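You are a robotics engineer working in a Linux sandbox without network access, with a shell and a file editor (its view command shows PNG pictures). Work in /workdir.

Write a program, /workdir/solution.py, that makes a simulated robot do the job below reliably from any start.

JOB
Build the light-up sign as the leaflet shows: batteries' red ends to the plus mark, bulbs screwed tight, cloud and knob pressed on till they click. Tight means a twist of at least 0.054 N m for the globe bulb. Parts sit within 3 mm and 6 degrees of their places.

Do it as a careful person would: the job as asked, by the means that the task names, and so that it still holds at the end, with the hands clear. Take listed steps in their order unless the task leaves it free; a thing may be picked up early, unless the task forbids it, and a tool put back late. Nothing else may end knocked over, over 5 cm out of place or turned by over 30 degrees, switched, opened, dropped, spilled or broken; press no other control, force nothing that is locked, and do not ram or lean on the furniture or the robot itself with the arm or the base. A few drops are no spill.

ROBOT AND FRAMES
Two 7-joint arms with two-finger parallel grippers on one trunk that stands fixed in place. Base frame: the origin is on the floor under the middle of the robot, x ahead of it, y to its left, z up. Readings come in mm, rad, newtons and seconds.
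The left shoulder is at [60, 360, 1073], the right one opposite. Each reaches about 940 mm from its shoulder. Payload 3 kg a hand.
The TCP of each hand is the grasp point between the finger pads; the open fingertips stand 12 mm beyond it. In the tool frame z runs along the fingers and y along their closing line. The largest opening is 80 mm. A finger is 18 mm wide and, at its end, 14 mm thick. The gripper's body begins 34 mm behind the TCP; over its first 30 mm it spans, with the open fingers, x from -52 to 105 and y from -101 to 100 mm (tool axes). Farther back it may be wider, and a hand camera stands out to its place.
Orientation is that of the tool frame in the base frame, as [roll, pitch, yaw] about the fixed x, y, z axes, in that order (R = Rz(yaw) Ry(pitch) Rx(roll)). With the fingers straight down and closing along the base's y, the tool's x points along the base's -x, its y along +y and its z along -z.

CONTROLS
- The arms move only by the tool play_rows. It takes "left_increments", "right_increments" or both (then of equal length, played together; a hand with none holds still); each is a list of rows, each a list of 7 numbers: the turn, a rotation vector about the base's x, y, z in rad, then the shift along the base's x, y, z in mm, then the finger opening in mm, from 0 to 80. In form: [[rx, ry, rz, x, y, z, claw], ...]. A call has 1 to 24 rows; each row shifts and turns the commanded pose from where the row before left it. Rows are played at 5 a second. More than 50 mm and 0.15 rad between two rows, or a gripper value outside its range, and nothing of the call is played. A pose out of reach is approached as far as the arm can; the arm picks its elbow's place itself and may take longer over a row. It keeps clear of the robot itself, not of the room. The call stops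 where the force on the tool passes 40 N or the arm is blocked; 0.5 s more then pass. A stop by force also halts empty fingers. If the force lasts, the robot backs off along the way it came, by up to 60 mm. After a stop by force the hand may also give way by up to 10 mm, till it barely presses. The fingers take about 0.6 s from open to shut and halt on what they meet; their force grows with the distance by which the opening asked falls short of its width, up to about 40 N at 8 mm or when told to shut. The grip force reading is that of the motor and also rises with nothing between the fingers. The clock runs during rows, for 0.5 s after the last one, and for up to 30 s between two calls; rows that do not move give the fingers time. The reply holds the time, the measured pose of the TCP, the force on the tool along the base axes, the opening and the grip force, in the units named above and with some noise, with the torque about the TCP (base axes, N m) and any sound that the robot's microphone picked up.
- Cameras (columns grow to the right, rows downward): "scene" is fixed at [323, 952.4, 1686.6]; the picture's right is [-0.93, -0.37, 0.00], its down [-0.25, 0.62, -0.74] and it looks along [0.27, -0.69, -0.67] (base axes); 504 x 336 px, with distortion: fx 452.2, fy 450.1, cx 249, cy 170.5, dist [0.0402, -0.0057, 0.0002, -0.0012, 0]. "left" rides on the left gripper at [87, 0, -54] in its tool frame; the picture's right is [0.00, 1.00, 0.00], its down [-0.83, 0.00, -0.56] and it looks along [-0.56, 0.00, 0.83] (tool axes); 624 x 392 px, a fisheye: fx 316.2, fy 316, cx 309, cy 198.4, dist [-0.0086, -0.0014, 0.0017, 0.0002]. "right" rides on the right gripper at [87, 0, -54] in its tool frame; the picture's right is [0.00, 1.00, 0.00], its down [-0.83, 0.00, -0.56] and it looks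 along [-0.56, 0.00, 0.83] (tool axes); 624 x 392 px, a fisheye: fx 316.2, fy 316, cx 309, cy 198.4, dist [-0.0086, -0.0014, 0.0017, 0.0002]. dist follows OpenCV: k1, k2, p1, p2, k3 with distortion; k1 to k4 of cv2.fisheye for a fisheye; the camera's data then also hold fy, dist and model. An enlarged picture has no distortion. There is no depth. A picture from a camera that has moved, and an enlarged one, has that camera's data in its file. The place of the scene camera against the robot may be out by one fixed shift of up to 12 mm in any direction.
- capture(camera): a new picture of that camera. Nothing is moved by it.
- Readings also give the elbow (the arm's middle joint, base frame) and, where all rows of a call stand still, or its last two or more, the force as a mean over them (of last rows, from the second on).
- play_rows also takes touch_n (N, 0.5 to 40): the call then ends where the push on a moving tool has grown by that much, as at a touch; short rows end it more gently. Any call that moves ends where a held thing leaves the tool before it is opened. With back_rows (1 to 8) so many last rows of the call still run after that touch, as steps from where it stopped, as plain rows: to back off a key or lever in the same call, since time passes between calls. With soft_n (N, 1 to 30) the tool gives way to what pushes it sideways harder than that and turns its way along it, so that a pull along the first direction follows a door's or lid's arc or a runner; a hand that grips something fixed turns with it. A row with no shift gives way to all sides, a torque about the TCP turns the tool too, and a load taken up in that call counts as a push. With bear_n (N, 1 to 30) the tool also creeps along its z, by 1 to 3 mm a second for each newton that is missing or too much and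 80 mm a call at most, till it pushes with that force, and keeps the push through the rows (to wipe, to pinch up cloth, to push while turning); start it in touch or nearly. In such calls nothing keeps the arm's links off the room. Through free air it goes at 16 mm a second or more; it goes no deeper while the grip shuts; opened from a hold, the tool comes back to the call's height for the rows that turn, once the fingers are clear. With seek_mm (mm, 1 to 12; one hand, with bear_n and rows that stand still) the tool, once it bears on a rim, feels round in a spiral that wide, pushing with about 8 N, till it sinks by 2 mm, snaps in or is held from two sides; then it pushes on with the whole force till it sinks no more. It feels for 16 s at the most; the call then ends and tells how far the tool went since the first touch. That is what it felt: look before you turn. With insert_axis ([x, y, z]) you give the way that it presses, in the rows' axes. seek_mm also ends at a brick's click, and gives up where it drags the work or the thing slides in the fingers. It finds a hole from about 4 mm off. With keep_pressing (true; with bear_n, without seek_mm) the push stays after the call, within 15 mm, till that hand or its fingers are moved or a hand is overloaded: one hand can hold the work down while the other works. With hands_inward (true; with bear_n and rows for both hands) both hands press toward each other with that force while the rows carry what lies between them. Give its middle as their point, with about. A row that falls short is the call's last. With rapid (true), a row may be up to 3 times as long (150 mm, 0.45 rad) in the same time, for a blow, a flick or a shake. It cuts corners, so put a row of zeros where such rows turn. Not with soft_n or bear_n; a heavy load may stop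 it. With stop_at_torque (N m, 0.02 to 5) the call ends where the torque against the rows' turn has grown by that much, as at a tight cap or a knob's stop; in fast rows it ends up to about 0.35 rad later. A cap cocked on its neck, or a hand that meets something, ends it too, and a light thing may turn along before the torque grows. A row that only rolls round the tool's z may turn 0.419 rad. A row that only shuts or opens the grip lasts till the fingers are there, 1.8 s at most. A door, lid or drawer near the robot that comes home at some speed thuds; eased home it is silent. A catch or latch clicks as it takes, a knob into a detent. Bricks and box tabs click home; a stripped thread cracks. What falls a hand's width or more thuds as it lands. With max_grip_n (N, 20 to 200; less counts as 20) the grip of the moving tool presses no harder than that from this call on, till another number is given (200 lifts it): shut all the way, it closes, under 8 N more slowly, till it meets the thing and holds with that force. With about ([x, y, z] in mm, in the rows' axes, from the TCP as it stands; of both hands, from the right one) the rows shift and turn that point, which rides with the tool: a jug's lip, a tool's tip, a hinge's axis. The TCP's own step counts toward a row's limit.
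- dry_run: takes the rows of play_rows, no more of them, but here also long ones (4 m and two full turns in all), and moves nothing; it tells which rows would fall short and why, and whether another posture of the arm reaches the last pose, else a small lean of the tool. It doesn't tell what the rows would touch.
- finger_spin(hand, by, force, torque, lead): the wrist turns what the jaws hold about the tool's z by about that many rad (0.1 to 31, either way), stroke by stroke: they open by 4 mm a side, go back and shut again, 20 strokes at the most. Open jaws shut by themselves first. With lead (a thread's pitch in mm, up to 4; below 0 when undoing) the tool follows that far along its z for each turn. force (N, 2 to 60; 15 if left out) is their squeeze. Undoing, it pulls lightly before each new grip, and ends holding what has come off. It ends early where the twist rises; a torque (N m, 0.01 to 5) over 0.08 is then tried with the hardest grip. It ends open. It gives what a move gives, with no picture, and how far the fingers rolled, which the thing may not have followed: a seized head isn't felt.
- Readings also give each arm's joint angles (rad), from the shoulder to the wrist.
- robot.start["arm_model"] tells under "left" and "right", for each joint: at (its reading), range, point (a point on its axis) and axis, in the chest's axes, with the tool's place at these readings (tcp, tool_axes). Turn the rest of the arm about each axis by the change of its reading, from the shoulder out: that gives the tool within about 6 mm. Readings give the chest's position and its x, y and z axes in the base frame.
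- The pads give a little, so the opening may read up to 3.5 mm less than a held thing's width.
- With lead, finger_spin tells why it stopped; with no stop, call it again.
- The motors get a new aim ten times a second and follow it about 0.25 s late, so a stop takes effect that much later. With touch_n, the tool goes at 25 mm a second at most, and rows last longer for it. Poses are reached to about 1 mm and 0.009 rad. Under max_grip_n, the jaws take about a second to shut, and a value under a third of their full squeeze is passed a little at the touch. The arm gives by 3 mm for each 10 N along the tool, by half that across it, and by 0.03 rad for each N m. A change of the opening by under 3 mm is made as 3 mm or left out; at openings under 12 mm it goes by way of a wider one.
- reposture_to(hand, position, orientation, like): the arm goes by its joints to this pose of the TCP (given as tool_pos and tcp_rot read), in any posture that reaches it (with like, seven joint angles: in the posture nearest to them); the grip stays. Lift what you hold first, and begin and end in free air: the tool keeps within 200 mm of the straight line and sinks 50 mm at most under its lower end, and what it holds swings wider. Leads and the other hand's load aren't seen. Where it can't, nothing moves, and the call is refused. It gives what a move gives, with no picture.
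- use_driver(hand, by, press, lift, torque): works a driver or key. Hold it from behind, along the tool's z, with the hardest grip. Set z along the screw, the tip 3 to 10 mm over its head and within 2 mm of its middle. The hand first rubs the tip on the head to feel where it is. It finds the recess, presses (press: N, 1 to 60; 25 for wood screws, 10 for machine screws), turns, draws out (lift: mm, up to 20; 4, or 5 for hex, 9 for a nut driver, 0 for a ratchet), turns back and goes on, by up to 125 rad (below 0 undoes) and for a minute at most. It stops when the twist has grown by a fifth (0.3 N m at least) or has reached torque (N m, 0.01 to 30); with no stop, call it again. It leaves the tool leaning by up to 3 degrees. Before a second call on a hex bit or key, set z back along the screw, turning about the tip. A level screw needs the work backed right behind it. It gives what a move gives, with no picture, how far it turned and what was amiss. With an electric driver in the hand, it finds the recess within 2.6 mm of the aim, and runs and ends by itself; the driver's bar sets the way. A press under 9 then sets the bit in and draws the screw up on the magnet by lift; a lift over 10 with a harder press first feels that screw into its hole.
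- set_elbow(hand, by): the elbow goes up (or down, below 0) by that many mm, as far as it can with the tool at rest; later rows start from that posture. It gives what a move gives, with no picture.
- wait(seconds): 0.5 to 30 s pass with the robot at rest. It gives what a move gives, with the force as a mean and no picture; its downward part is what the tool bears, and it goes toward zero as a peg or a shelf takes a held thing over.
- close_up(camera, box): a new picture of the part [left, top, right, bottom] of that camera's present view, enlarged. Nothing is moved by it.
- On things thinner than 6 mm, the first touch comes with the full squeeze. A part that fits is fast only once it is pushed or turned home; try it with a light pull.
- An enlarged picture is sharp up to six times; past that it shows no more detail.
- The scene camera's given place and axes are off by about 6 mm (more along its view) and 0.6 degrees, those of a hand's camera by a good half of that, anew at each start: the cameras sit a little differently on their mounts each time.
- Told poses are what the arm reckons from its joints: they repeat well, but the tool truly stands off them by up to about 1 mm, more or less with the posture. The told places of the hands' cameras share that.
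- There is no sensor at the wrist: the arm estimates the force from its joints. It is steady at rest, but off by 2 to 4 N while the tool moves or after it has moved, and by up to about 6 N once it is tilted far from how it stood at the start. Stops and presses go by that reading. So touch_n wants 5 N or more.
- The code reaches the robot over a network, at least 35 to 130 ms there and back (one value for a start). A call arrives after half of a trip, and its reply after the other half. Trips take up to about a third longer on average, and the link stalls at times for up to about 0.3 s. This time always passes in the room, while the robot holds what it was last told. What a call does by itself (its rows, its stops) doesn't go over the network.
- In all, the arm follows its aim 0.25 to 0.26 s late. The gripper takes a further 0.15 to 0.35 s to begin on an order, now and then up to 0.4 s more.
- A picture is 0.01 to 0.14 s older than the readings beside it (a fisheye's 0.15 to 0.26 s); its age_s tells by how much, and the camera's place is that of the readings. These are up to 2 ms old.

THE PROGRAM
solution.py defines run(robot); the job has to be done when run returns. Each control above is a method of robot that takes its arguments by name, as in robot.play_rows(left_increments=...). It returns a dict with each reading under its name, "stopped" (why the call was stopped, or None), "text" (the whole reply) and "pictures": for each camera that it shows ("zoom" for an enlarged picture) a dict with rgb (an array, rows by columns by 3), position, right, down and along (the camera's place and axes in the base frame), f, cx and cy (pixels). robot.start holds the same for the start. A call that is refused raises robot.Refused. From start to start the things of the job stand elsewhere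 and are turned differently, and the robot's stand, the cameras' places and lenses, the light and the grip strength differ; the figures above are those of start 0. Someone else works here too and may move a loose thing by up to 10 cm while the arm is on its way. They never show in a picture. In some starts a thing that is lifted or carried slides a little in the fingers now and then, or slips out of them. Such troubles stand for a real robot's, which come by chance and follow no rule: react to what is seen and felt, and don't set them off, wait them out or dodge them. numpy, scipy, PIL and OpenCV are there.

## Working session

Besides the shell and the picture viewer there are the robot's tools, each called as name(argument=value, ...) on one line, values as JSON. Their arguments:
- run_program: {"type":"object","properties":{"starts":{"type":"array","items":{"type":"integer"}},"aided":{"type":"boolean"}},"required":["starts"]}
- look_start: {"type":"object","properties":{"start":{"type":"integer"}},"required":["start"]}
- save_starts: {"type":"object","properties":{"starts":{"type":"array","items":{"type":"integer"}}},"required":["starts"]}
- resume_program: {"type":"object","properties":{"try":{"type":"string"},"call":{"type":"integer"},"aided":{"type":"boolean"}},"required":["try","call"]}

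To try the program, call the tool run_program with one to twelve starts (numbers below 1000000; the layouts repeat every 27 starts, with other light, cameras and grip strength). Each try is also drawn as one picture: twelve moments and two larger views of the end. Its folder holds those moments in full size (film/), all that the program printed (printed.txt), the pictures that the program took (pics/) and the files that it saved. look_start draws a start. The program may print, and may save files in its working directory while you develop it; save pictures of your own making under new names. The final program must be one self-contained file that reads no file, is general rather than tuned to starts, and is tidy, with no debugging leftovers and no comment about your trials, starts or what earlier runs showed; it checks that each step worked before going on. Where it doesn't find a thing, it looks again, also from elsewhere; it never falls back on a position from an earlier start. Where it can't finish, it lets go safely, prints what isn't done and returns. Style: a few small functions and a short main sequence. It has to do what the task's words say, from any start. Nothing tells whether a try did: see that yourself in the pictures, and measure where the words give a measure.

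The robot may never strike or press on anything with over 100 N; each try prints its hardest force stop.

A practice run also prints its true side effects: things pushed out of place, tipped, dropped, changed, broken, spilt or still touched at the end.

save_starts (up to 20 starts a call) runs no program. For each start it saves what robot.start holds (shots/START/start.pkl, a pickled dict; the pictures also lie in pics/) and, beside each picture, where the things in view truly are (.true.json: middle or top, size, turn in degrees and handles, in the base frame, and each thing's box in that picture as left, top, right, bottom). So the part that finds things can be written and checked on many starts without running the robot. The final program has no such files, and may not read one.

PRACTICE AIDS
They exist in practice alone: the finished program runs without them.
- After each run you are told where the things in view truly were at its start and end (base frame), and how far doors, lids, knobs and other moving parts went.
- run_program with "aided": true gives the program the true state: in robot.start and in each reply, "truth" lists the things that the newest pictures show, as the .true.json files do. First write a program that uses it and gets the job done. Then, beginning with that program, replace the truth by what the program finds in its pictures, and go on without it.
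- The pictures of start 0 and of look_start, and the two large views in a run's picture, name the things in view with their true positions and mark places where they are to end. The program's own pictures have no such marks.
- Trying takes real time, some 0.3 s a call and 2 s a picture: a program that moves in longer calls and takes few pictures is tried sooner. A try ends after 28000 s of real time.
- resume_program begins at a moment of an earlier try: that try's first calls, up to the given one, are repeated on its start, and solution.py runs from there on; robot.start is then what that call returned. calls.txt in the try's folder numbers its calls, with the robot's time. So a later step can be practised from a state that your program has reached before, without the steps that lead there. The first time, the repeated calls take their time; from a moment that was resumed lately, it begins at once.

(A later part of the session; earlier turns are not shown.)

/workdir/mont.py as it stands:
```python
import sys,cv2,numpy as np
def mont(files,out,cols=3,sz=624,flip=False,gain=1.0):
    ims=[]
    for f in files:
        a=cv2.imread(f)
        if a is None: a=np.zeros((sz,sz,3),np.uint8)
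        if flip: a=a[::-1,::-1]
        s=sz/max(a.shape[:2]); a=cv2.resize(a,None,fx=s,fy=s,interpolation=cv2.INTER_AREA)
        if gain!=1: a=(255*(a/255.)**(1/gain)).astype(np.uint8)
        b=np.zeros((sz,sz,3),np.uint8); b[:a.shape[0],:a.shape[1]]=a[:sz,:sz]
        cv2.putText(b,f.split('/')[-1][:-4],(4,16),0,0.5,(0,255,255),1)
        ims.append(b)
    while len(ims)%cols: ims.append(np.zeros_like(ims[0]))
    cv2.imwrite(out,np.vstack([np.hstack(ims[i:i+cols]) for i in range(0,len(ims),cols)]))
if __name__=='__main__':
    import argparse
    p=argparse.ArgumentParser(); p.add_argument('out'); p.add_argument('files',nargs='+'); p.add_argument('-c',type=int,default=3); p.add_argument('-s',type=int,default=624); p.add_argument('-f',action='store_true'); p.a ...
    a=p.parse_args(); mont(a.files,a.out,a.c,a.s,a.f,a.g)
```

```bash
cd /workdir && grep -v -E '^(left_|right_|chest|time)' runs/008_start2/printed.txt | sed 's/the force on the tool changed by as much as was asked; the commanded pose now lies on the row.s line, as far along as the tool got/TOUCH/' | cut -c1-330; ls runs/008_start2 | tr '\n' ' '
```

```text
board [763.89  82.04 740.  ] [  0.     0.   -88.71]
battery rest [595.74  72.74 740.  ] [ 0.    0.   93.28]
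cloud [595.39 202.71 740.  ] [  0.     0.   -75.65]
moon [631.35 369.98 740.  ] [   0.      0.   -104.95]
star [785.1  353.87 740.  ] [ 0.    0.   52.71]
knob [582.74  15.16 740.  ] [ 0.    0.   -0.32]
bulb holder [ 689.44 -141.18  740.  ] [ 0.    0.   89.66]
cal        t=12.1 [716.7 142.1 879.2] [ 0.09 -0.   -0.09]  F [-1.  -0.8 -0.2] op 80.1 gf 0.1 []
cal        t=14.3 [746.8 141.4 878.8] [  0.   -19.77  -0.09]  F [-2.  -0.5 -0.4] op 80.1 gf 0.0 []
cal        t=18.7 [747.  141.6 878.9] [ -0.4    0.09 -89.82]  F [-1.4 -0.2  1. ] op 80.1 gf 0.0 []
cal        t=23.1 [715.7 141.6 878.8] [   0.21  -20.11 -179.64]  F [-0.3 -0.1  0.4] op 80.1 gf 0.1 []
cal        t=25.5 [717.1 142.2 879.2] [ -0.21  -0.11 179.89]  F [-0.4 -0.5 -0.8] op 80.1 gf 0.1 []
0.623973 1.0 [764.3   83.19 741.47] [  0.     0.   -88.82]
0.62664413 1.0 [763.89  82.93 740.44] [  0.     0.   -88.81]
0.58568853 1.0 [764.56  88.13 741.31] [  0.    0.  -88.9]
0.5864109 1.0 [768.86  87.83 742.3 ] [  0.     0.   -88.85]
0.56392545 1.0 [769.54  87.9  741.51] [  0.     0.   -88.85]
mount [ 2.32  1.25  2.88 -0.   -0.02  0.21] board [766.73  85.4  739.79] [  0.     0.   -89.05] res 0.06137831235640567
cell0 0.76 0.98 [619.54  77.01 750.39] [  0.    0.  -86.6]
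over       t=33.8 [619.2  76.3 794.6] [  0.02  -0.32 -86.72] err [-0.34 -0.71 -0.29] [ 0.02 -0.32 -0.12] F [-1.   0.   1.1] op 26.5 gf 0.1 []
down       t=35.8 [618.8  76.8 759.8] [  0.02  -0.32 -86.72] err [-0.74 -0.21 -0.09] [ 0.02 -0.32 -0.12] F [-0.2  0.   1.8] op 26.5 gf 0.2 []
settled    t=38.3 [619.7  77.9 760. ] [ -0.01   0.21 -86.72] err [0.16 0.89 0.11] [-0.01  0.21 -0.12] F [ 0.1 -0.5  1. ] op 26.5 gf 0.0 []
grip       t=39.7 [619.5  77.7 760.3] [  0.02  -0.32 -86.67] err [-0.04  0.69  0.41] [ 0.02 -0.32 -0.06] F [ 0.4 -1.2  0.9] op 9.2 gf 29.7 []
  inhand cell0_gripped 0.79 d [ 1.27  0.27 -0.43] [-0.53 -0.89  0.15]
lifted     t=42.2 [619.3  76.9 849.7] [ -0.02   0.26 -86.72]  F [-0.6  0.  -1.9] op 9.2 gf 30.2 []
cell0 board 0.65 [766.63  85.16 739.79] [  0.     0.   -89.11]
  inhand cell0_held 0.78 d [ 1.44  0.61 -0.64] [-0.16 -0.87  0.07]
over       t=48.4 [730.   -2.1 798. ] [ -0.22  -0.61 -89.01] err [-0.24  0.63  0.05] [-0.22 -0.29  0.16] F [-1.7 -0.4  0.3] op 9.2 gf 29.8 []
low        t=49.9 [729.8  -3.7 783.1] [  0.41  -0.49 -89.13] err [-0.44 -0.97  0.15] [ 0.4  -0.17  0.04] F [-0.5  0.1  0.2] op 9.2 gf 29.7 []
in         t=55.1 [730.7  -2.8 777.3] [  0.12  -0.2  -89.07] err [ 0.46 -0.07  4.35] [0.11 0.12 0.1 ] F [-0.5  0.3 -0.1] op 9.2 gf 29.9 ["stopped in row 10 (left hand): TOUCH"]
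open       t=56.4 [730.6  -2.9 777.2] [  0.12  -0.2  -89.07] err [ 0.36 -0.17  4.25] [0.11 0.12 0.1 ] F [-1.2 -0.2  0.2] op 15.1 gf 0.0 []
cell0 check 0.65 [0.67 0.68 3.16] [-0.04 -3.27  0.07]
cell1 0.76 0.95 [577.95  74.77 750.39] [  0.     0.   -86.61]
over       t=67.4 [577.5  75.2 795.1] [ -0.13   0.31 -86.38] err [-0.45  0.43  0.21] [-0.13  0.31  0.23] F [-1.4 -0.5  0.5] op 26.5 gf 0.0 []
down       t=69.7 [578.5  74.6 760. ] [ -0.1   -0.21 -86.38] err [ 0.55 -0.17  0.11] [-0.1  -0.21  0.24] F [-1.3  0.3  1.7] op 26.5 gf 0.1 []
settled    t=72.1 [578.4  75.2 759.9] [ -0.13   0.26 -86.89] err [0.45 0.43 0.01] [-0.13  0.26 -0.28] F [-1.   0.4  0.9] op 26.5 gf 0.0 []
grip       t=73.6 [578.4  75.  758.8] [ -0.13   0.26 -86.89] err [ 0.45  0.23 -1.09] [-0.13  0.26 -0.28] F [-1.2  0.2  1. ] op 9.2 gf 30.0 []
  inhand cell1_gripped 0.78 d [ 1.08  0.72 -0.07] [-0.31 -0.83  0.04]
lifted     t=76.0 [577.4  74.5 850. ] [  0.28   0.11 -86.38]  F [-1.3  0.3 -1.5] op 9.2 gf 30.2 []
cell1 board 0.57 [766.29  85.38 739.79] [  0.     0.   -89.02]
  inhand cell1_held 0.69 d [ 1.28  0.87 -0.3 ] [-0.04 -0.38 -0.1 ]
over       t=82.3 [705.9  -3.5 796.3] [ -0.52   0.09 -89.7 ] err [-0.12 -0.03 -0.15] [-0.4  -0.17 -0.4 ] F [-1.1 -1.5  0.2] op 9.2 gf 30.6 []
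low        t=83.5 [706.2  -3.6 782. ] [ -0.12   0.72 -89.19] err [ 0.18 -0.13  0.55] [-0.01  0.46  0.11] F [-0.6 -1.7  0.9] op 9.2 gf 30.0 []
in         t=87.8 [706.   -3.  776.9] [ -0.     0.21 -89.7 ] err [-0.02  0.47  5.45] [ 0.11 -0.06 -0.4 ] F [-1.5 -1.   1.8] op 9.2 gf 30.2 []
open       t=89.0 [706.   -3.2 775.9] [ -0.     0.21 -89.7 ] err [-0.02  0.27  4.45] [ 0.11 -0.06 -0.4 ] F [-2.2 -1.4  0.7] op 15.1 gf 0.1 []
cell1 check 0.84 [1.24 2.37 4.02] [ 0.06 -3.24 -0.18]
press      t=100.3 [717.9  -2.8 785.5] [  0.12  -0.09 -89.07] err [0.09 0.66 4.21] [ 0.12 -0.09 -0.05] F [-0.9  0.2  2. ] op 9.9 gf 0.1 ["stopped in row 17 (left hand): TOUCH"]
cloud 0.89 0.88 [598.92 205.78 739.79] [  0.     0.   -76.03]
over       t=108.0 [597.  208.7 792. ] [ -0.16   0.17 -76.01] err [-0.2  -0.26  0.21] [-0.16  0.17  0.02] F [-1.   0.1  0.3] op 67.0 gf 0.0 []
down       t=110.2 [597.5 209.1 756.4] [ -0.03  -0.34 -76.01] err [ 0.3   0.14 -0.39] [-0.03 -0.34  0.02] F [-0.7 -0.4  1.9] op 67.0 gf 0.0 []
settled    t=112.8 [596.8 209.1 756.1] [ -0.05   0.2  -76.01] err [-0.4   0.14 -0.69] [-0.05  0.2   0.02] F [-2.3  0.5  1. ] op 67.0 gf 0.0 []
grip       t=114.2 [597.3 209.  756.4] [ -0.05   0.2  -76.01] err [ 0.1   0.04 -0.39] [-0.05  0.2   0.02] F [-2.3  1.2  0.6] op 50.2 gf 28.0 []
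  inhand cloud_gripped 0.66 d [0.12 0.26 0.05] [-0.32  0.15 -0.1 ]
lifted     t=116.7 [597.7 208.9 847.4] [ -0.05   0.2  -76.01]  F [-0.4  0.  -0.2] op 50.2 gf 27.4 []
cloud board 0.59 [767.9   85.24 739.79] [  0.     0.   -88.77]
  inhand cloud_held 0.72 d [0.27 0.38 0.2 ] [-0.29  0.05 -0.11]
low        t=127.3 [718.8  -0.5 794.4] [ -0.12   0.2  -88.61] err [-0.12 -0.19  7.  ] [-0.11 -0.    0.14] F [-1.5 -0.1 -0.8] op 50.2 gf 28.0 []
in7        t=130.2 [718.9   0.1 789.6] [ -0.12   0.2  -88.61] err [-0.02  0.41  2.2 ] [-0.11 -0.    0.14] F [-1.5 -0.6  0.6] op 50.2 gf 27.8 ["stopped in row 11 (left hand): TOUCH"]
in15       t=133.0 [718.9  -0.  789.2] [  0.11   0.32 -88.9 ] err [-0.02  0.31  1.8 ] [ 0.11  0.12 -0.15] F [-1.1 -0.1  1.1] op 50.2 gf 27.4 ["stopped in row 11 (left hand): TOUCH"]
in25       t=135.6 [719.1  -0.  789.1] [ -0.     0.02 -88.84] err [0.18 0.31 1.7 ] [ 0.   -0.18 -0.09] F [-7.3  4.2 17.8] op 50.2 gf 27.5 []
open       t=137.5 [718.8   0.  788.8] [ -0.     0.09 -88.84] err [-0.12  0.31  1.4 ] [ 0.   -0.11 -0.09] F [-1.3 -0.3  0.6] op 62.2 gf 0.0 []
cloud check 0.90 [0.05 0.64 1.34] [-0.52  0.3   0.05]
moon 0.85 0.84 [636.02 372.9  739.79] [   0.     0.  -106.7]
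over       t=148.8 [636.6 386.4 791. ] [ -5.72 -19.28 163.39] err [-0.3  -0.74 -0.22] [-0.   -0.12  0.1 ] F [-1.8 -1.2  0.8] op 34.5 gf 0.0 []
down       t=150.9 [636.6 387.7 756.2] [ -5.76 -19.15 163.  ] err [-0.3   0.56 -0.02] [ 0.08 -0.02 -0.29] F [-2.2 -0.7  0.7] op 34.5 gf 0.1 []
settled    t=152.9 [636.8 387.2 756.3] [ -5.63 -19.19 163.4 ] err [-0.1   0.06  0.08] [ 0.08 -0.02  0.12] F [-0.3 -0.3 -0.5] op 34.5 gf 0.1 []
grip       t=154.8 [636.7 387.4 756.3] [ -5.63 -19.19 163.4 ] err [-0.2   0.26  0.08] [ 0.08 -0.02  0.12] F [-0.5 -0.2 -0.5] op 23.5 gf 27.0 []
  inhand moon_gripped 0.83 d [ 1.06  0.06 -0.08] [ 0.39  0.64 -0.45]
lifted     t=157.2 [636.6 387.3 846.2] [ -5.54 -19.09 163.41]  F [-0.8 -1.2 -1.1] op 23.3 gf 26.2 []
moon board 0.78 [767.82  85.57 739.79] [  0.     0.   -88.64]
  inhand moon_held 0.77 d [ 0.19 -0.16 -0.41] [ 0.62  3.65 -2.33]
low        t=168.7 [818.2  35.1 781.3] [   0.46  -19.88 -178.41] err [ 0.68  0.38 11.  ] [-0.17  0.11  0.1 ] F [-1.2 -0.5  1.1] op 23.3 gf 26.6 []
in         t=170.9 [817.7  34.4 778.4] [   0.72  -19.81 -178.96] err [ 0.18 -0.32  8.1 ] [ 0.27  0.18 -0.38] F [-1.4 -1.1  0.9] op 23.3 gf 26.4 ["stopped in row 8 (left hand): TOUCH"]
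open       t=172.1 [818.   34.6 778.7] [   0.72  -19.81 -178.96] err [ 0.48 -0.12  8.4 ] [ 0.27  0.18 -0.38] F [-0.3 -0.7  1. ] op 32.3 gf 0.0 []
moon check 0.98 [0.36 1.45 1.49] [ 2.34 -0.13  2.03]
star 0.83 0.91 [788.14 355.46 739.79] [  0.     0.   -91.48]
over       t=186.0 [788.  355.2 796.8] [-0.09  0.   -1.47] err [-0.14 -0.26 -0.49] [-0.09  0.    0.01] F [-0.5 -0.3  0.3] op 41.8 gf 0.0 []
down       t=188.1 [788.1 355.2 762.4] [-0.09 -0.11 -1.47] err [-0.04 -0.26  0.11] [-0.09 -0.11  0.01] F [-1.1 -1.1  0.9] op 41.8 gf 0.0 []
settled    t=190.5 [787.8 356.  762. ] [-0.09 -0.11 -1.47] err [-0.34  0.54 -0.29] [-0.09 -0.11  0.01] F [-0.9 -2.   0.3] op 41.8 gf 0.0 []
grip       t=192.0 [788.2 355.  761.9] [-0.21 -0.11 -1.47] err [ 0.06 -0.46 -0.39] [-0.21 -0.11  0.01] F [-1.4 -1.5  0.2] op 24.5 gf 26.9 []
  inhand star_gripped 0.70 d [ 0.49 -0.9  -0.24] [-0.12  0.42 -0.17]
lifted     t=194.4 [788.  355.7 852.6] [-0.09  0.   -1.47]  F [-1.8 -1.8 -1.5] op 24.5 gf 26.2 []
star board 0.46 [768.39  85.09 739.79] [  0.    0.  -88.6]
  inhand star_held 0.63 d [-0.32 -1.28  0.06] [-0.03  0.57  0.02]
low        t=204.9 [760.8 144.6 795.8] [-0.43 -0.01  1.29] err [-0.22  0.12 19.9 ] [-0.23  0.11 -0.12] F [-0.9 -1.3 -1. ] op 24.5 gf 26.2 []
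in         t=210.1 [761.3 144.6 775.9] [-0.21 -0.    1.29] err [ 0.28  0.12 -0.  ] [-0.    0.11 -0.12] F [-0.4 -1.4  1.6] op 24.5 gf 26.1 ["stopped in row 23 (left hand): TOUCH"]
open       t=211.7 [761.2 144.6 775.8] [-0.21 -0.    1.29] err [ 0.18  0.12 -0.1 ] [-0.    0.11 -0.12] F [-0.6 -1.3  1.6] op 35.5 gf 0.0 []
star check 0.80 [ 0.58 -0.14  1.46] [-0.08 -0.13 -0.06]
bulb0 0.84 0.74 [ 582.11 -135.34  772.29] [ 0.  0. -6.]
over       t=223.2 [ 582.1 -136.1  809.3] [ 0.21 -0.11  0.09] err [-0.01 -0.76 -0.99] [ 0.21 -0.11  0.09] F [-0.7 -1.2  0. ] op 40.5 gf 0.1 []
down       t=225.3 [ 582.  -135.   775.3] [-0.32 -0.12  0.09] err [-0.11  0.34  0.01] [-0.32 -0.12  0.09] F [-1.1 -0.7  1.6] op 40.5 gf 0.0 []
settled    t=227.7 [ 581.9 -136.4  775.2] [ 0.2  -0.12 -0.43] err [-0.21 -1.06 -0.09] [ 0.2  -0.12 -0.43] F [-1.2 -0.6  0.7] op 40.5 gf 0.0 []
grip       t=229.7 [ 581.8 -136.3  775.2] [ 0.2  -0.12 -0.43] err [-0.31 -0.96 -0.09] [ 0.2  -0.12 -0.43] F [-1.3 -0.6  0.5] op 23.5 gf 30.1 []
  inhand bulb0_gripped 0.87 d [-1.13 -0.82  1.62] [-0. -0. -0.]
lifted     t=232.2 [ 582.1 -136.   865.5] [ 0.09 -0.29  0.09]  F [-0.2 -0.7  0.1] op 23.1 gf 28.8 []
bulb0 board 0.97 [768.36  85.29 739.79] [  0.     0.   -88.62]
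  inhand bulb0_held 0.41 d [-1.1  -0.66 -2.12] [-0.  0. -0.]
low        t=243.3 [720.1 172.5 800.8] [ 0.73 -0.39  0.72] err [ 0.62 -0.06  3.6 ] [ 0.52 -0.28 -0.22] F [-0.5 -0.9  0.5] op 23.1 gf 28.7 []
in         t=246.8 [719.9 173.2 791. ] [ 0.21 -0.34  0.89] err [ 0.42  0.64 -6.2 ] [ 0.   -0.23 -0.05] F [-2.   0.6  3. ] op 23.1 gf 28.6 ["stopped in row 13 (left hand): TOUCH"]
spin       t=314.4 [717.6 173.1 787. ] [  -0.21   -0.87 -103.91] err [ -1.88   0.54 -10.2 ] [  -0.05   -0.69 -104.86] F [0.3 0.4 0.8] op 36.2 gf 0.0 ['fingers rolled: 14.853', 'strokes: 7', 'stopped: the twist at the wrist rose to the torque asked for']
fingers rolled: 14.853
strokes: 7
stopped: the twist at the wrist rose to the torque asked for
bulb1 0.84 0.72 [ 637.01 -135.91  772.29] [0. 0. 6.]
over       t=324.1 [ 637.1 -136.2  809.6] [-0.03  0.11  0.09] err [ 0.09 -0.29 -0.69] [-0.03  0.11  0.09] F [-1.8 -0.2  0.2] op 41.1 gf 0.1 []
down       t=326.1 [ 637.1 -135.8  776.5] [ 0.09 -0.23 -0.32] err [0.09 0.11 1.21] [ 0.09 -0.23 -0.32] F [-1.1 -0.6  1.7] op 41.1 gf 0.0 []
settled    t=328.6 [ 636.6 -136.   775.3] [-0.02 -0.17 -0.32] err [-0.41 -0.09  0.01] [-0.02 -0.17 -0.32] F [-1.2 -0.7 -0.3] op 41.1 gf 0.0 []
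grip       t=330.1 [ 637.1 -135.8  776.3] [ 0.02 -0.29  0.21] err [0.09 0.11 1.01] [ 0.02 -0.29  0.21] F [-0.7 -0.6 -0.4] op 23.5 gf 24.8 []
  inhand bulb1_gripped 0.80 d [-0.51  0.13  1.5 ] [ 0. -0.  0.]
lifted     t=332.5 [ 636.3 -135.4  864.8] [-0.03  0.29 -0.32]  F [-0.8 -0.5  0.9] op 23.5 gf 24.8 []
bulb1 board 0.88 [766.92  85.01 739.79] [  0.     0.   -88.12]
  inhand bulb1_held 0.50 d [-1.45  0.23 -1.99] [0. 0. 0.]
low        t=343.3 [719.8 114.3 801.5] [-0.19 -0.52  1.81] err [0.22 0.1  3.2 ] [-0.22 -0.24 -0.27] F [-2.3  0.1  0.7] op 23.5 gf 25.2 []
in         t=346.7 [719.5 114.3 791.9] [ 0.1  -0.11  2.21] err [-0.08  0.1  -6.4 ] [0.06 0.17 0.13] F [-1.6  0.4  1.2] op 23.5 gf 24.6 ["stopped in row 13 (left hand): TOUCH"]
open       t=350.0 [719.5 114.3 791.9] [ 0.1  -0.11  2.21] err [-0.08  0.1  -6.4 ] [0.06 0.17 0.13] F [-2.1  0.4  1.7] op 33.5 gf 0.1 []
shut       t=351.6 [719.5 114.3 791.9] [ 0.1  -0.11  2.21] err [-0.08  0.1  -6.4 ] [0.06 0.17 0.13] F [-2.1  0.3  1.6] op 23.5 gf 24.3 []
spin       t=418.5 [718.  113.4 787.6] [   0.17   -0.86 -106.32] err [ -1.58  -0.8  -10.7 ] [   0.45   -0.92 -108.4 ] F [-1.9 -0.6 -0.3] op 37.7 gf 0.1 ['fingers rolled: 15.045', 'strokes: 7', 'stopped: the twist at the wrist rose to the torque asked for']
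fingers rolled: 15.045
strokes: 7
stopped: the twist at the wrist rose to the torque asked for
knob 0.84 0.70 [584.65  20.05 739.79] [  0.   0. -90.]
over       t=427.8 [581.2  19.1 792.8] [  -0.33  -20.17 -179.9 ] err [-0.2  -0.95  0.08] [-0.35 -0.17  0.04] F [0.9 0.4 0.8] op 31.6 gf 0.1 []
down       t=430.0 [581.2  20.7 756.8] [   0.25  -20.11 -179.85] err [-0.2   0.65 -0.92] [ 0.19 -0.11  0.19] F [-1.  -0.1  1.3] op 31.6 gf 0.1 []
settled    t=432.5 [581.5  20.1 757.8] [   0.25  -20.11 -179.85] err [0.1  0.05 0.08] [ 0.19 -0.11  0.19] F [ 0.9 -0.1 -0.7] op 31.6 gf 0.0 []
grip       t=433.9 [581.6  20.1 757.8] [   0.25  -20.11 -179.85] err [0.2  0.05 0.08] [ 0.19 -0.11  0.19] F [ 0.9 -0.1 -0.6] op 23.1 gf 28.7 []
  inhand knob_gripped 0.82 d [ 0.43 -0.12 -0.03] [-0.91  0.4  -0.1 ]
lifted     t=436.4 [581.8  20.  847.8] [   0.07  -19.77 -179.88]  F [-1.1 -0.5 -1.4] op 23.1 gf 28.3 []
knob board 0.93 [765.93  85.29 739.79] [  0.     0.   -87.89]
  inhand knob_held 0.81 d [-0.39  0.17  0.52] [-0.79 -0.09 -0.47]
low        t=447.3 [818.9 -25.5 788.1] [   1.11  -20.08 -177.71] err [-0.1   0.28 13.3 ] [0.11 0.   0.05] F [-0.8 -0.3  1.8] op 23.1 gf 28.1 []
in7        t=451.6 [819.5 -26.2 776.3] [   0.99  -20.09 -177.73] err [ 0.5  -0.42  1.5 ] [-0.    0.    0.01] F [-0.7 -0.5  1. ] op 23.1 gf 27.9 ["stopped in row 18 (left hand): TOUCH"]
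in15       t=453.9 [819.6 -26.2 776.3] [   1.09  -19.97 -177.77] err [ 0.6  -0.42  1.5 ] [ 0.1   0.12 -0.01] F [-1.2  0.9  1.1] op 23.1 gf 27.8 ["stopped in row 9 (left hand): TOUCH"]
in25       t=456.6 [819.5 -26.3 776.1] [   1.03  -20.37 -177.67] err [ 0.5  -0.52  1.3 ] [ 0.01 -0.29  0.07] F [-6.2  4.5 14.3] op 23.1 gf 28.1 []
open       t=458.6 [819.5 -26.3 775. ] [   1.03  -20.37 -177.67] err [ 0.5  -0.52  0.2 ] [ 0.01 -0.29  0.07] F [-0.4 -1.2  0.4] op 32.1 gf 0.0 []
knob check 0.94 [0.26 0.32 0.31] [ 1.62 -0.05 -1.05]
001_cell0.pkl 001_cell0.png 002_cell0_gripped.pkl 002_cell0_gripped.png 003_cell0_board.pkl 003_cell0_board.png 004_cell0_held.pkl 004_cell0_held.png 005_cell0_low.pkl 005_cell0_low.png 006_cell0_check.pkl 006_cell0_check.png 007_cell1.pkl 007_cell1.png 008_cell1_gripped.pkl 008_cell1_gripped.png 009_cell1_board.pkl 009_cell1_board.png 010_cell1_held.pkl 010_cell1_held.png 011_cell1_low.pkl 011_cell1_low.png 012_cell1_check.pkl 012_cell1_check.png 013_cloud.pkl 013_cloud.png 014_cloud_gripped.pkl 014_cloud_gripped.png 015_cloud_board.pkl 015_cloud_board.png 016_cloud_held.pkl 016_cloud_held.png 017_cloud_check.pkl 017_cloud_check.png 018_moon.pkl 018_moon.png 019_moon_gripped.pkl 019_moon_gripped.png 020_moon_board.pkl 020_moon_board.png 021_moon_held.pkl 021_moon_held.png 022_moon_check.pkl 022_moon_check.png 023_star.pkl 023_star.png 024_star_gripped.pkl 024_star_gripped.png 025_star_board.pkl 025_star_board.png 026_star_held.pkl 026_star_held.png 027_star_check.pkl 027_star_check.png 028_bulb0.pkl 028_bulb0.png 029_bulb0_gripped.pkl 029_bulb0_gripped.png 030_bulb0_board.pkl 030_bulb0_board.png 031_bulb0_held.pkl 031_bulb0_held.png 032_bulb0_low.pkl 032_bulb0_low.png 033_bulb0_in.pkl 033_bulb0_in.png 034_bulb0_spun.pkl 034_bulb0_spun.png 035_bulb1.pkl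 035_bulb1.png 036_bulb1_gripped.pkl 036_bulb1_gripped.png 037_bulb1_board.pkl 037_bulb1_board.png 038_bulb1_held.pkl 038_bulb1_held.png 039_bulb1_low.pkl 039_bulb1_low.png 040_bulb1_in.pkl 040_bulb1_in.png 041_bulb1_free.pkl 041_bulb1_free.png 042_bulb1_spun.pkl 042_bulb1_spun.png 043_knob.pkl 043_knob.png 044_knob_gripped.pkl 044_knob_gripped.png 045_knob_board.pkl 045_knob_board.png 046_knob_held.pkl 046_knob_held.png 047_knob_check.pkl 047_knob_check.png 048_end.pkl 048_end.png calls.txt film film.png pics printed.txt solution.py 
```

View /workdir/runs/008_start2/film.png

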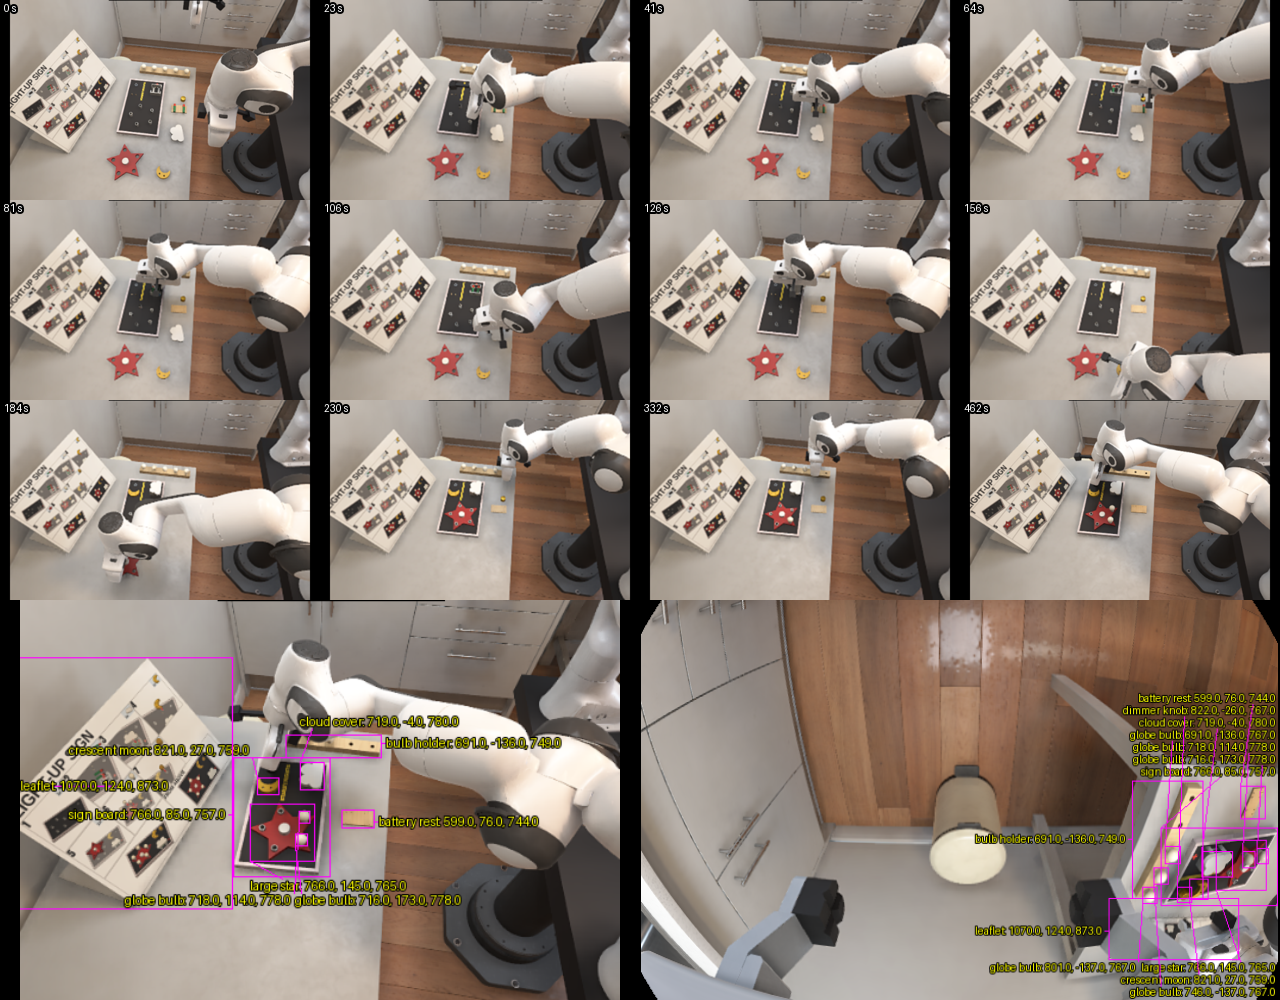

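```bash
cd /workdir/runs/008_start2 && python3 ../../mont.py ../../pics/m1.png 002*.png 003*.png 004*.png 005*.png 006*.png 011*.png 012*.png 015*.png 016*.png -c 3 -s 520
```

```text
(no output)
```

View /workdir/pics/m1.png

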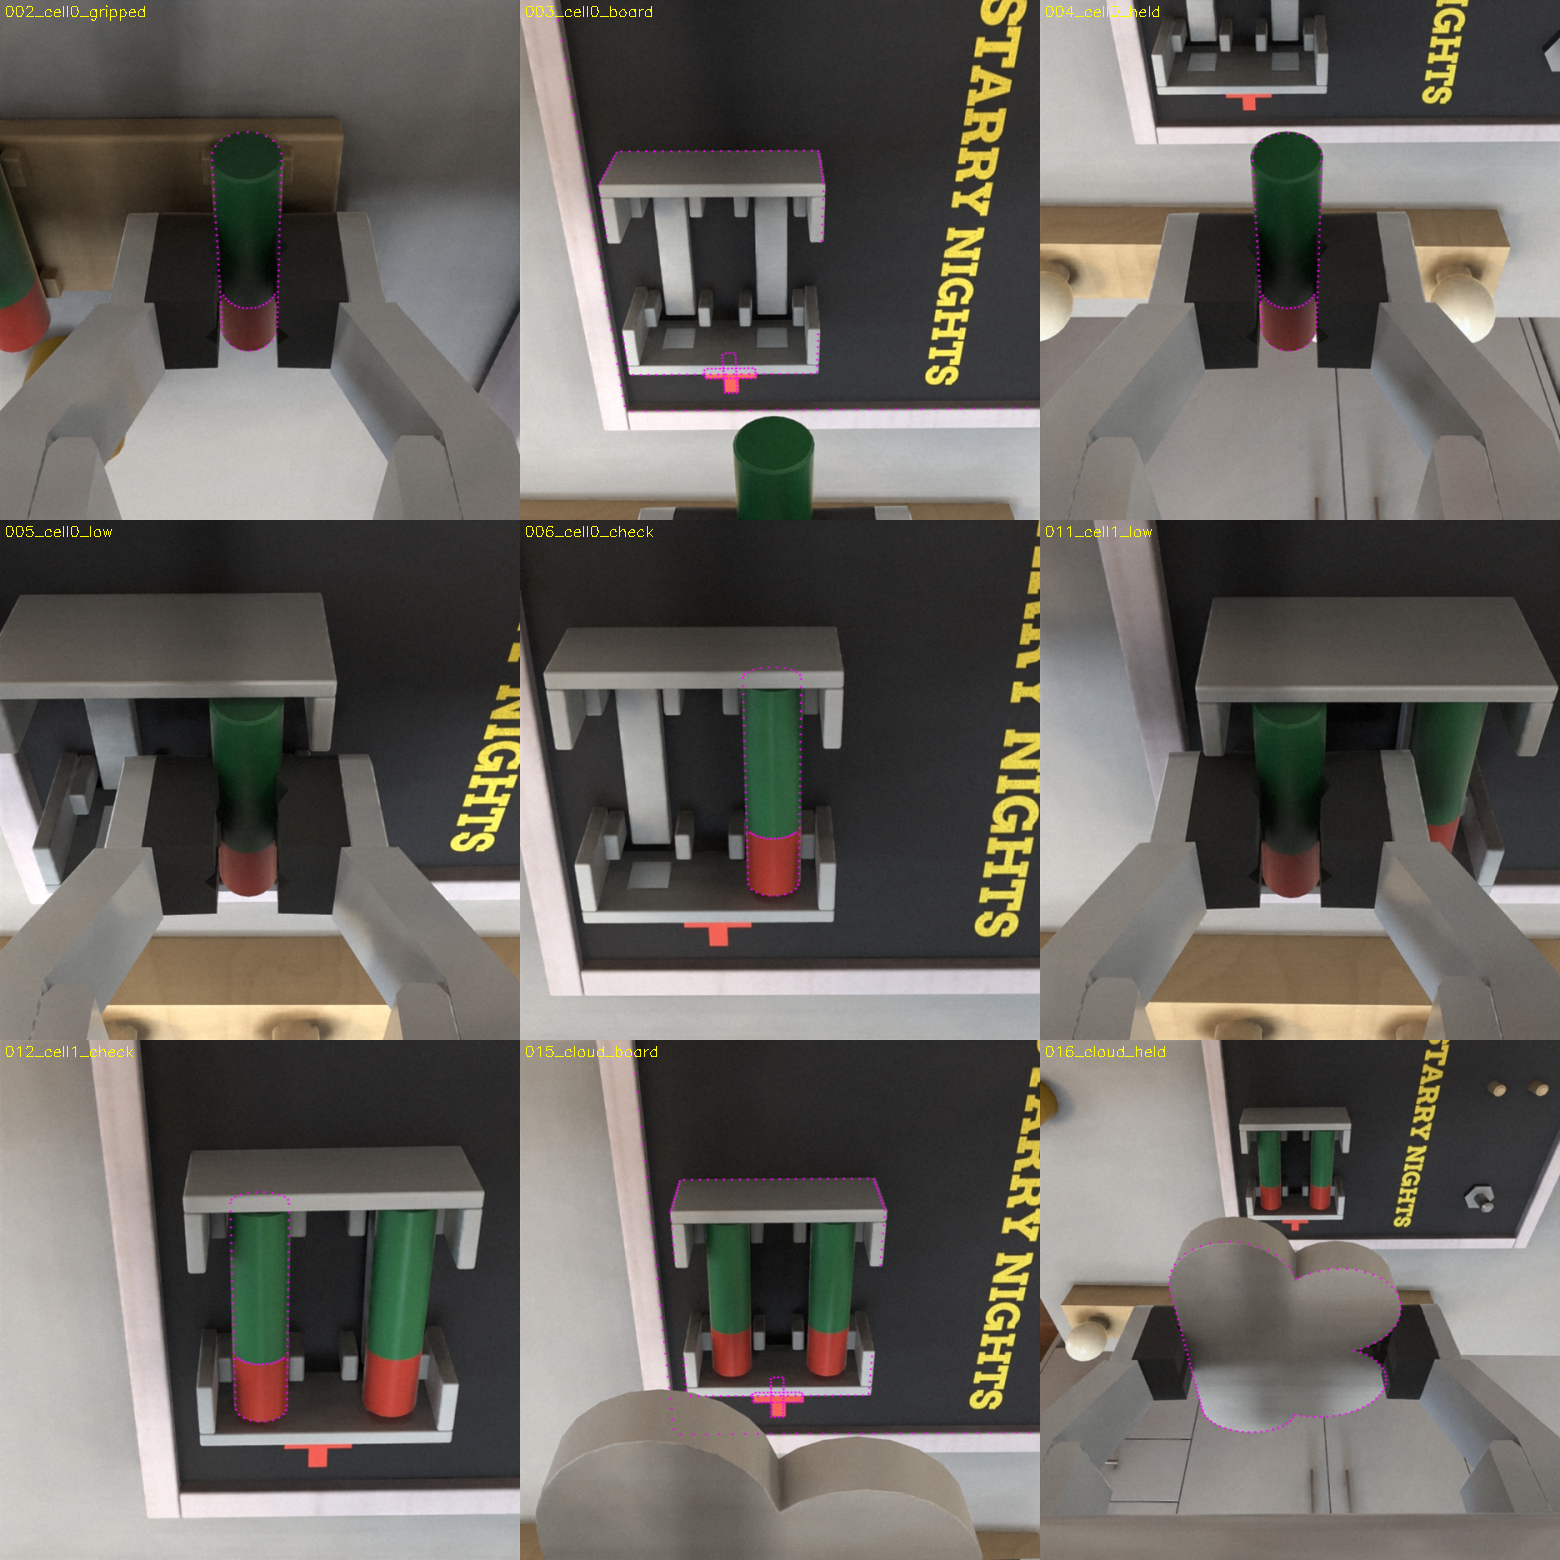

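```bash
cd /workdir/runs/008_start2 && python3 ../../mont.py ../../pics/m1.png 017*.png 019*.png 021*.png 022*.png 025*.png 027*.png 029*.png 031*.png 032*.png 033*.png 034*.png 041*.png 044*.png 046*.png 047*.png 030*.png -c 4 -s 420; grep -n . calls.txt | sed -n '60,110p' | tr '\n' ';'
```

```text
60:60 66.6 s play_rows;61:61 67.4 s play_rows;62:62 69.7 s play_rows;63:63 70.5 s play_rows;64:64 71.3 s play_rows;65:65 72.1 s play_rows;66:66 73.6 s play_rows;67:67 73.7 s close_up;68:68 75.0 s play_rows;69:69 76.0 s play_rows;70:70 77.5 s play_rows;71:71 78.3 s play_rows;72:72 78.4 s close_up;73:73 78.7 s close_up;74:74 79.8 s play_rows;75:75 80.6 s play_rows;76:76 81.4 s play_rows;77:77 82.3 s play_rows;78:78 83.5 s play_rows;79:79 84.3 s play_rows;80:80 85.2 s play_rows;81:81 86.0 s play_rows;82:82 86.1 s close_up;83:83 87.8 s play_rows;84:84 89.0 s play_rows;85:85 90.2 s play_rows;86:86 91.9 s play_rows;87:87 92.0 s close_up;88:88 93.6 s play_rows;89:89 94.6 s play_rows;90:90 95.4 s play_rows;91:91 96.2 s play_rows;92:92 100.3 s play_rows;93:93 101.3 s play_rows;94:94 103.4 s play_rows;95:95 104.3 s play_rows;96:96 104.4 s close_up;97:97 105.5 s play_rows;98:98 106.3 s play_rows;99:99 107.2 s play_rows;100:100 108.0 s play_rows;101:101 110.2 s play_rows;102:102 111.1 s play_rows;103:103 112.0 s play_rows;104:104 112.8 s play_rows;105:105 114.2 s play_rows;106:106 114.4 s close_up;107:107 115.7 s play_rows;108:108 116.7 s play_rows;109:109 118.8 s play_rows;110:110 119.6 s play_rows;
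```

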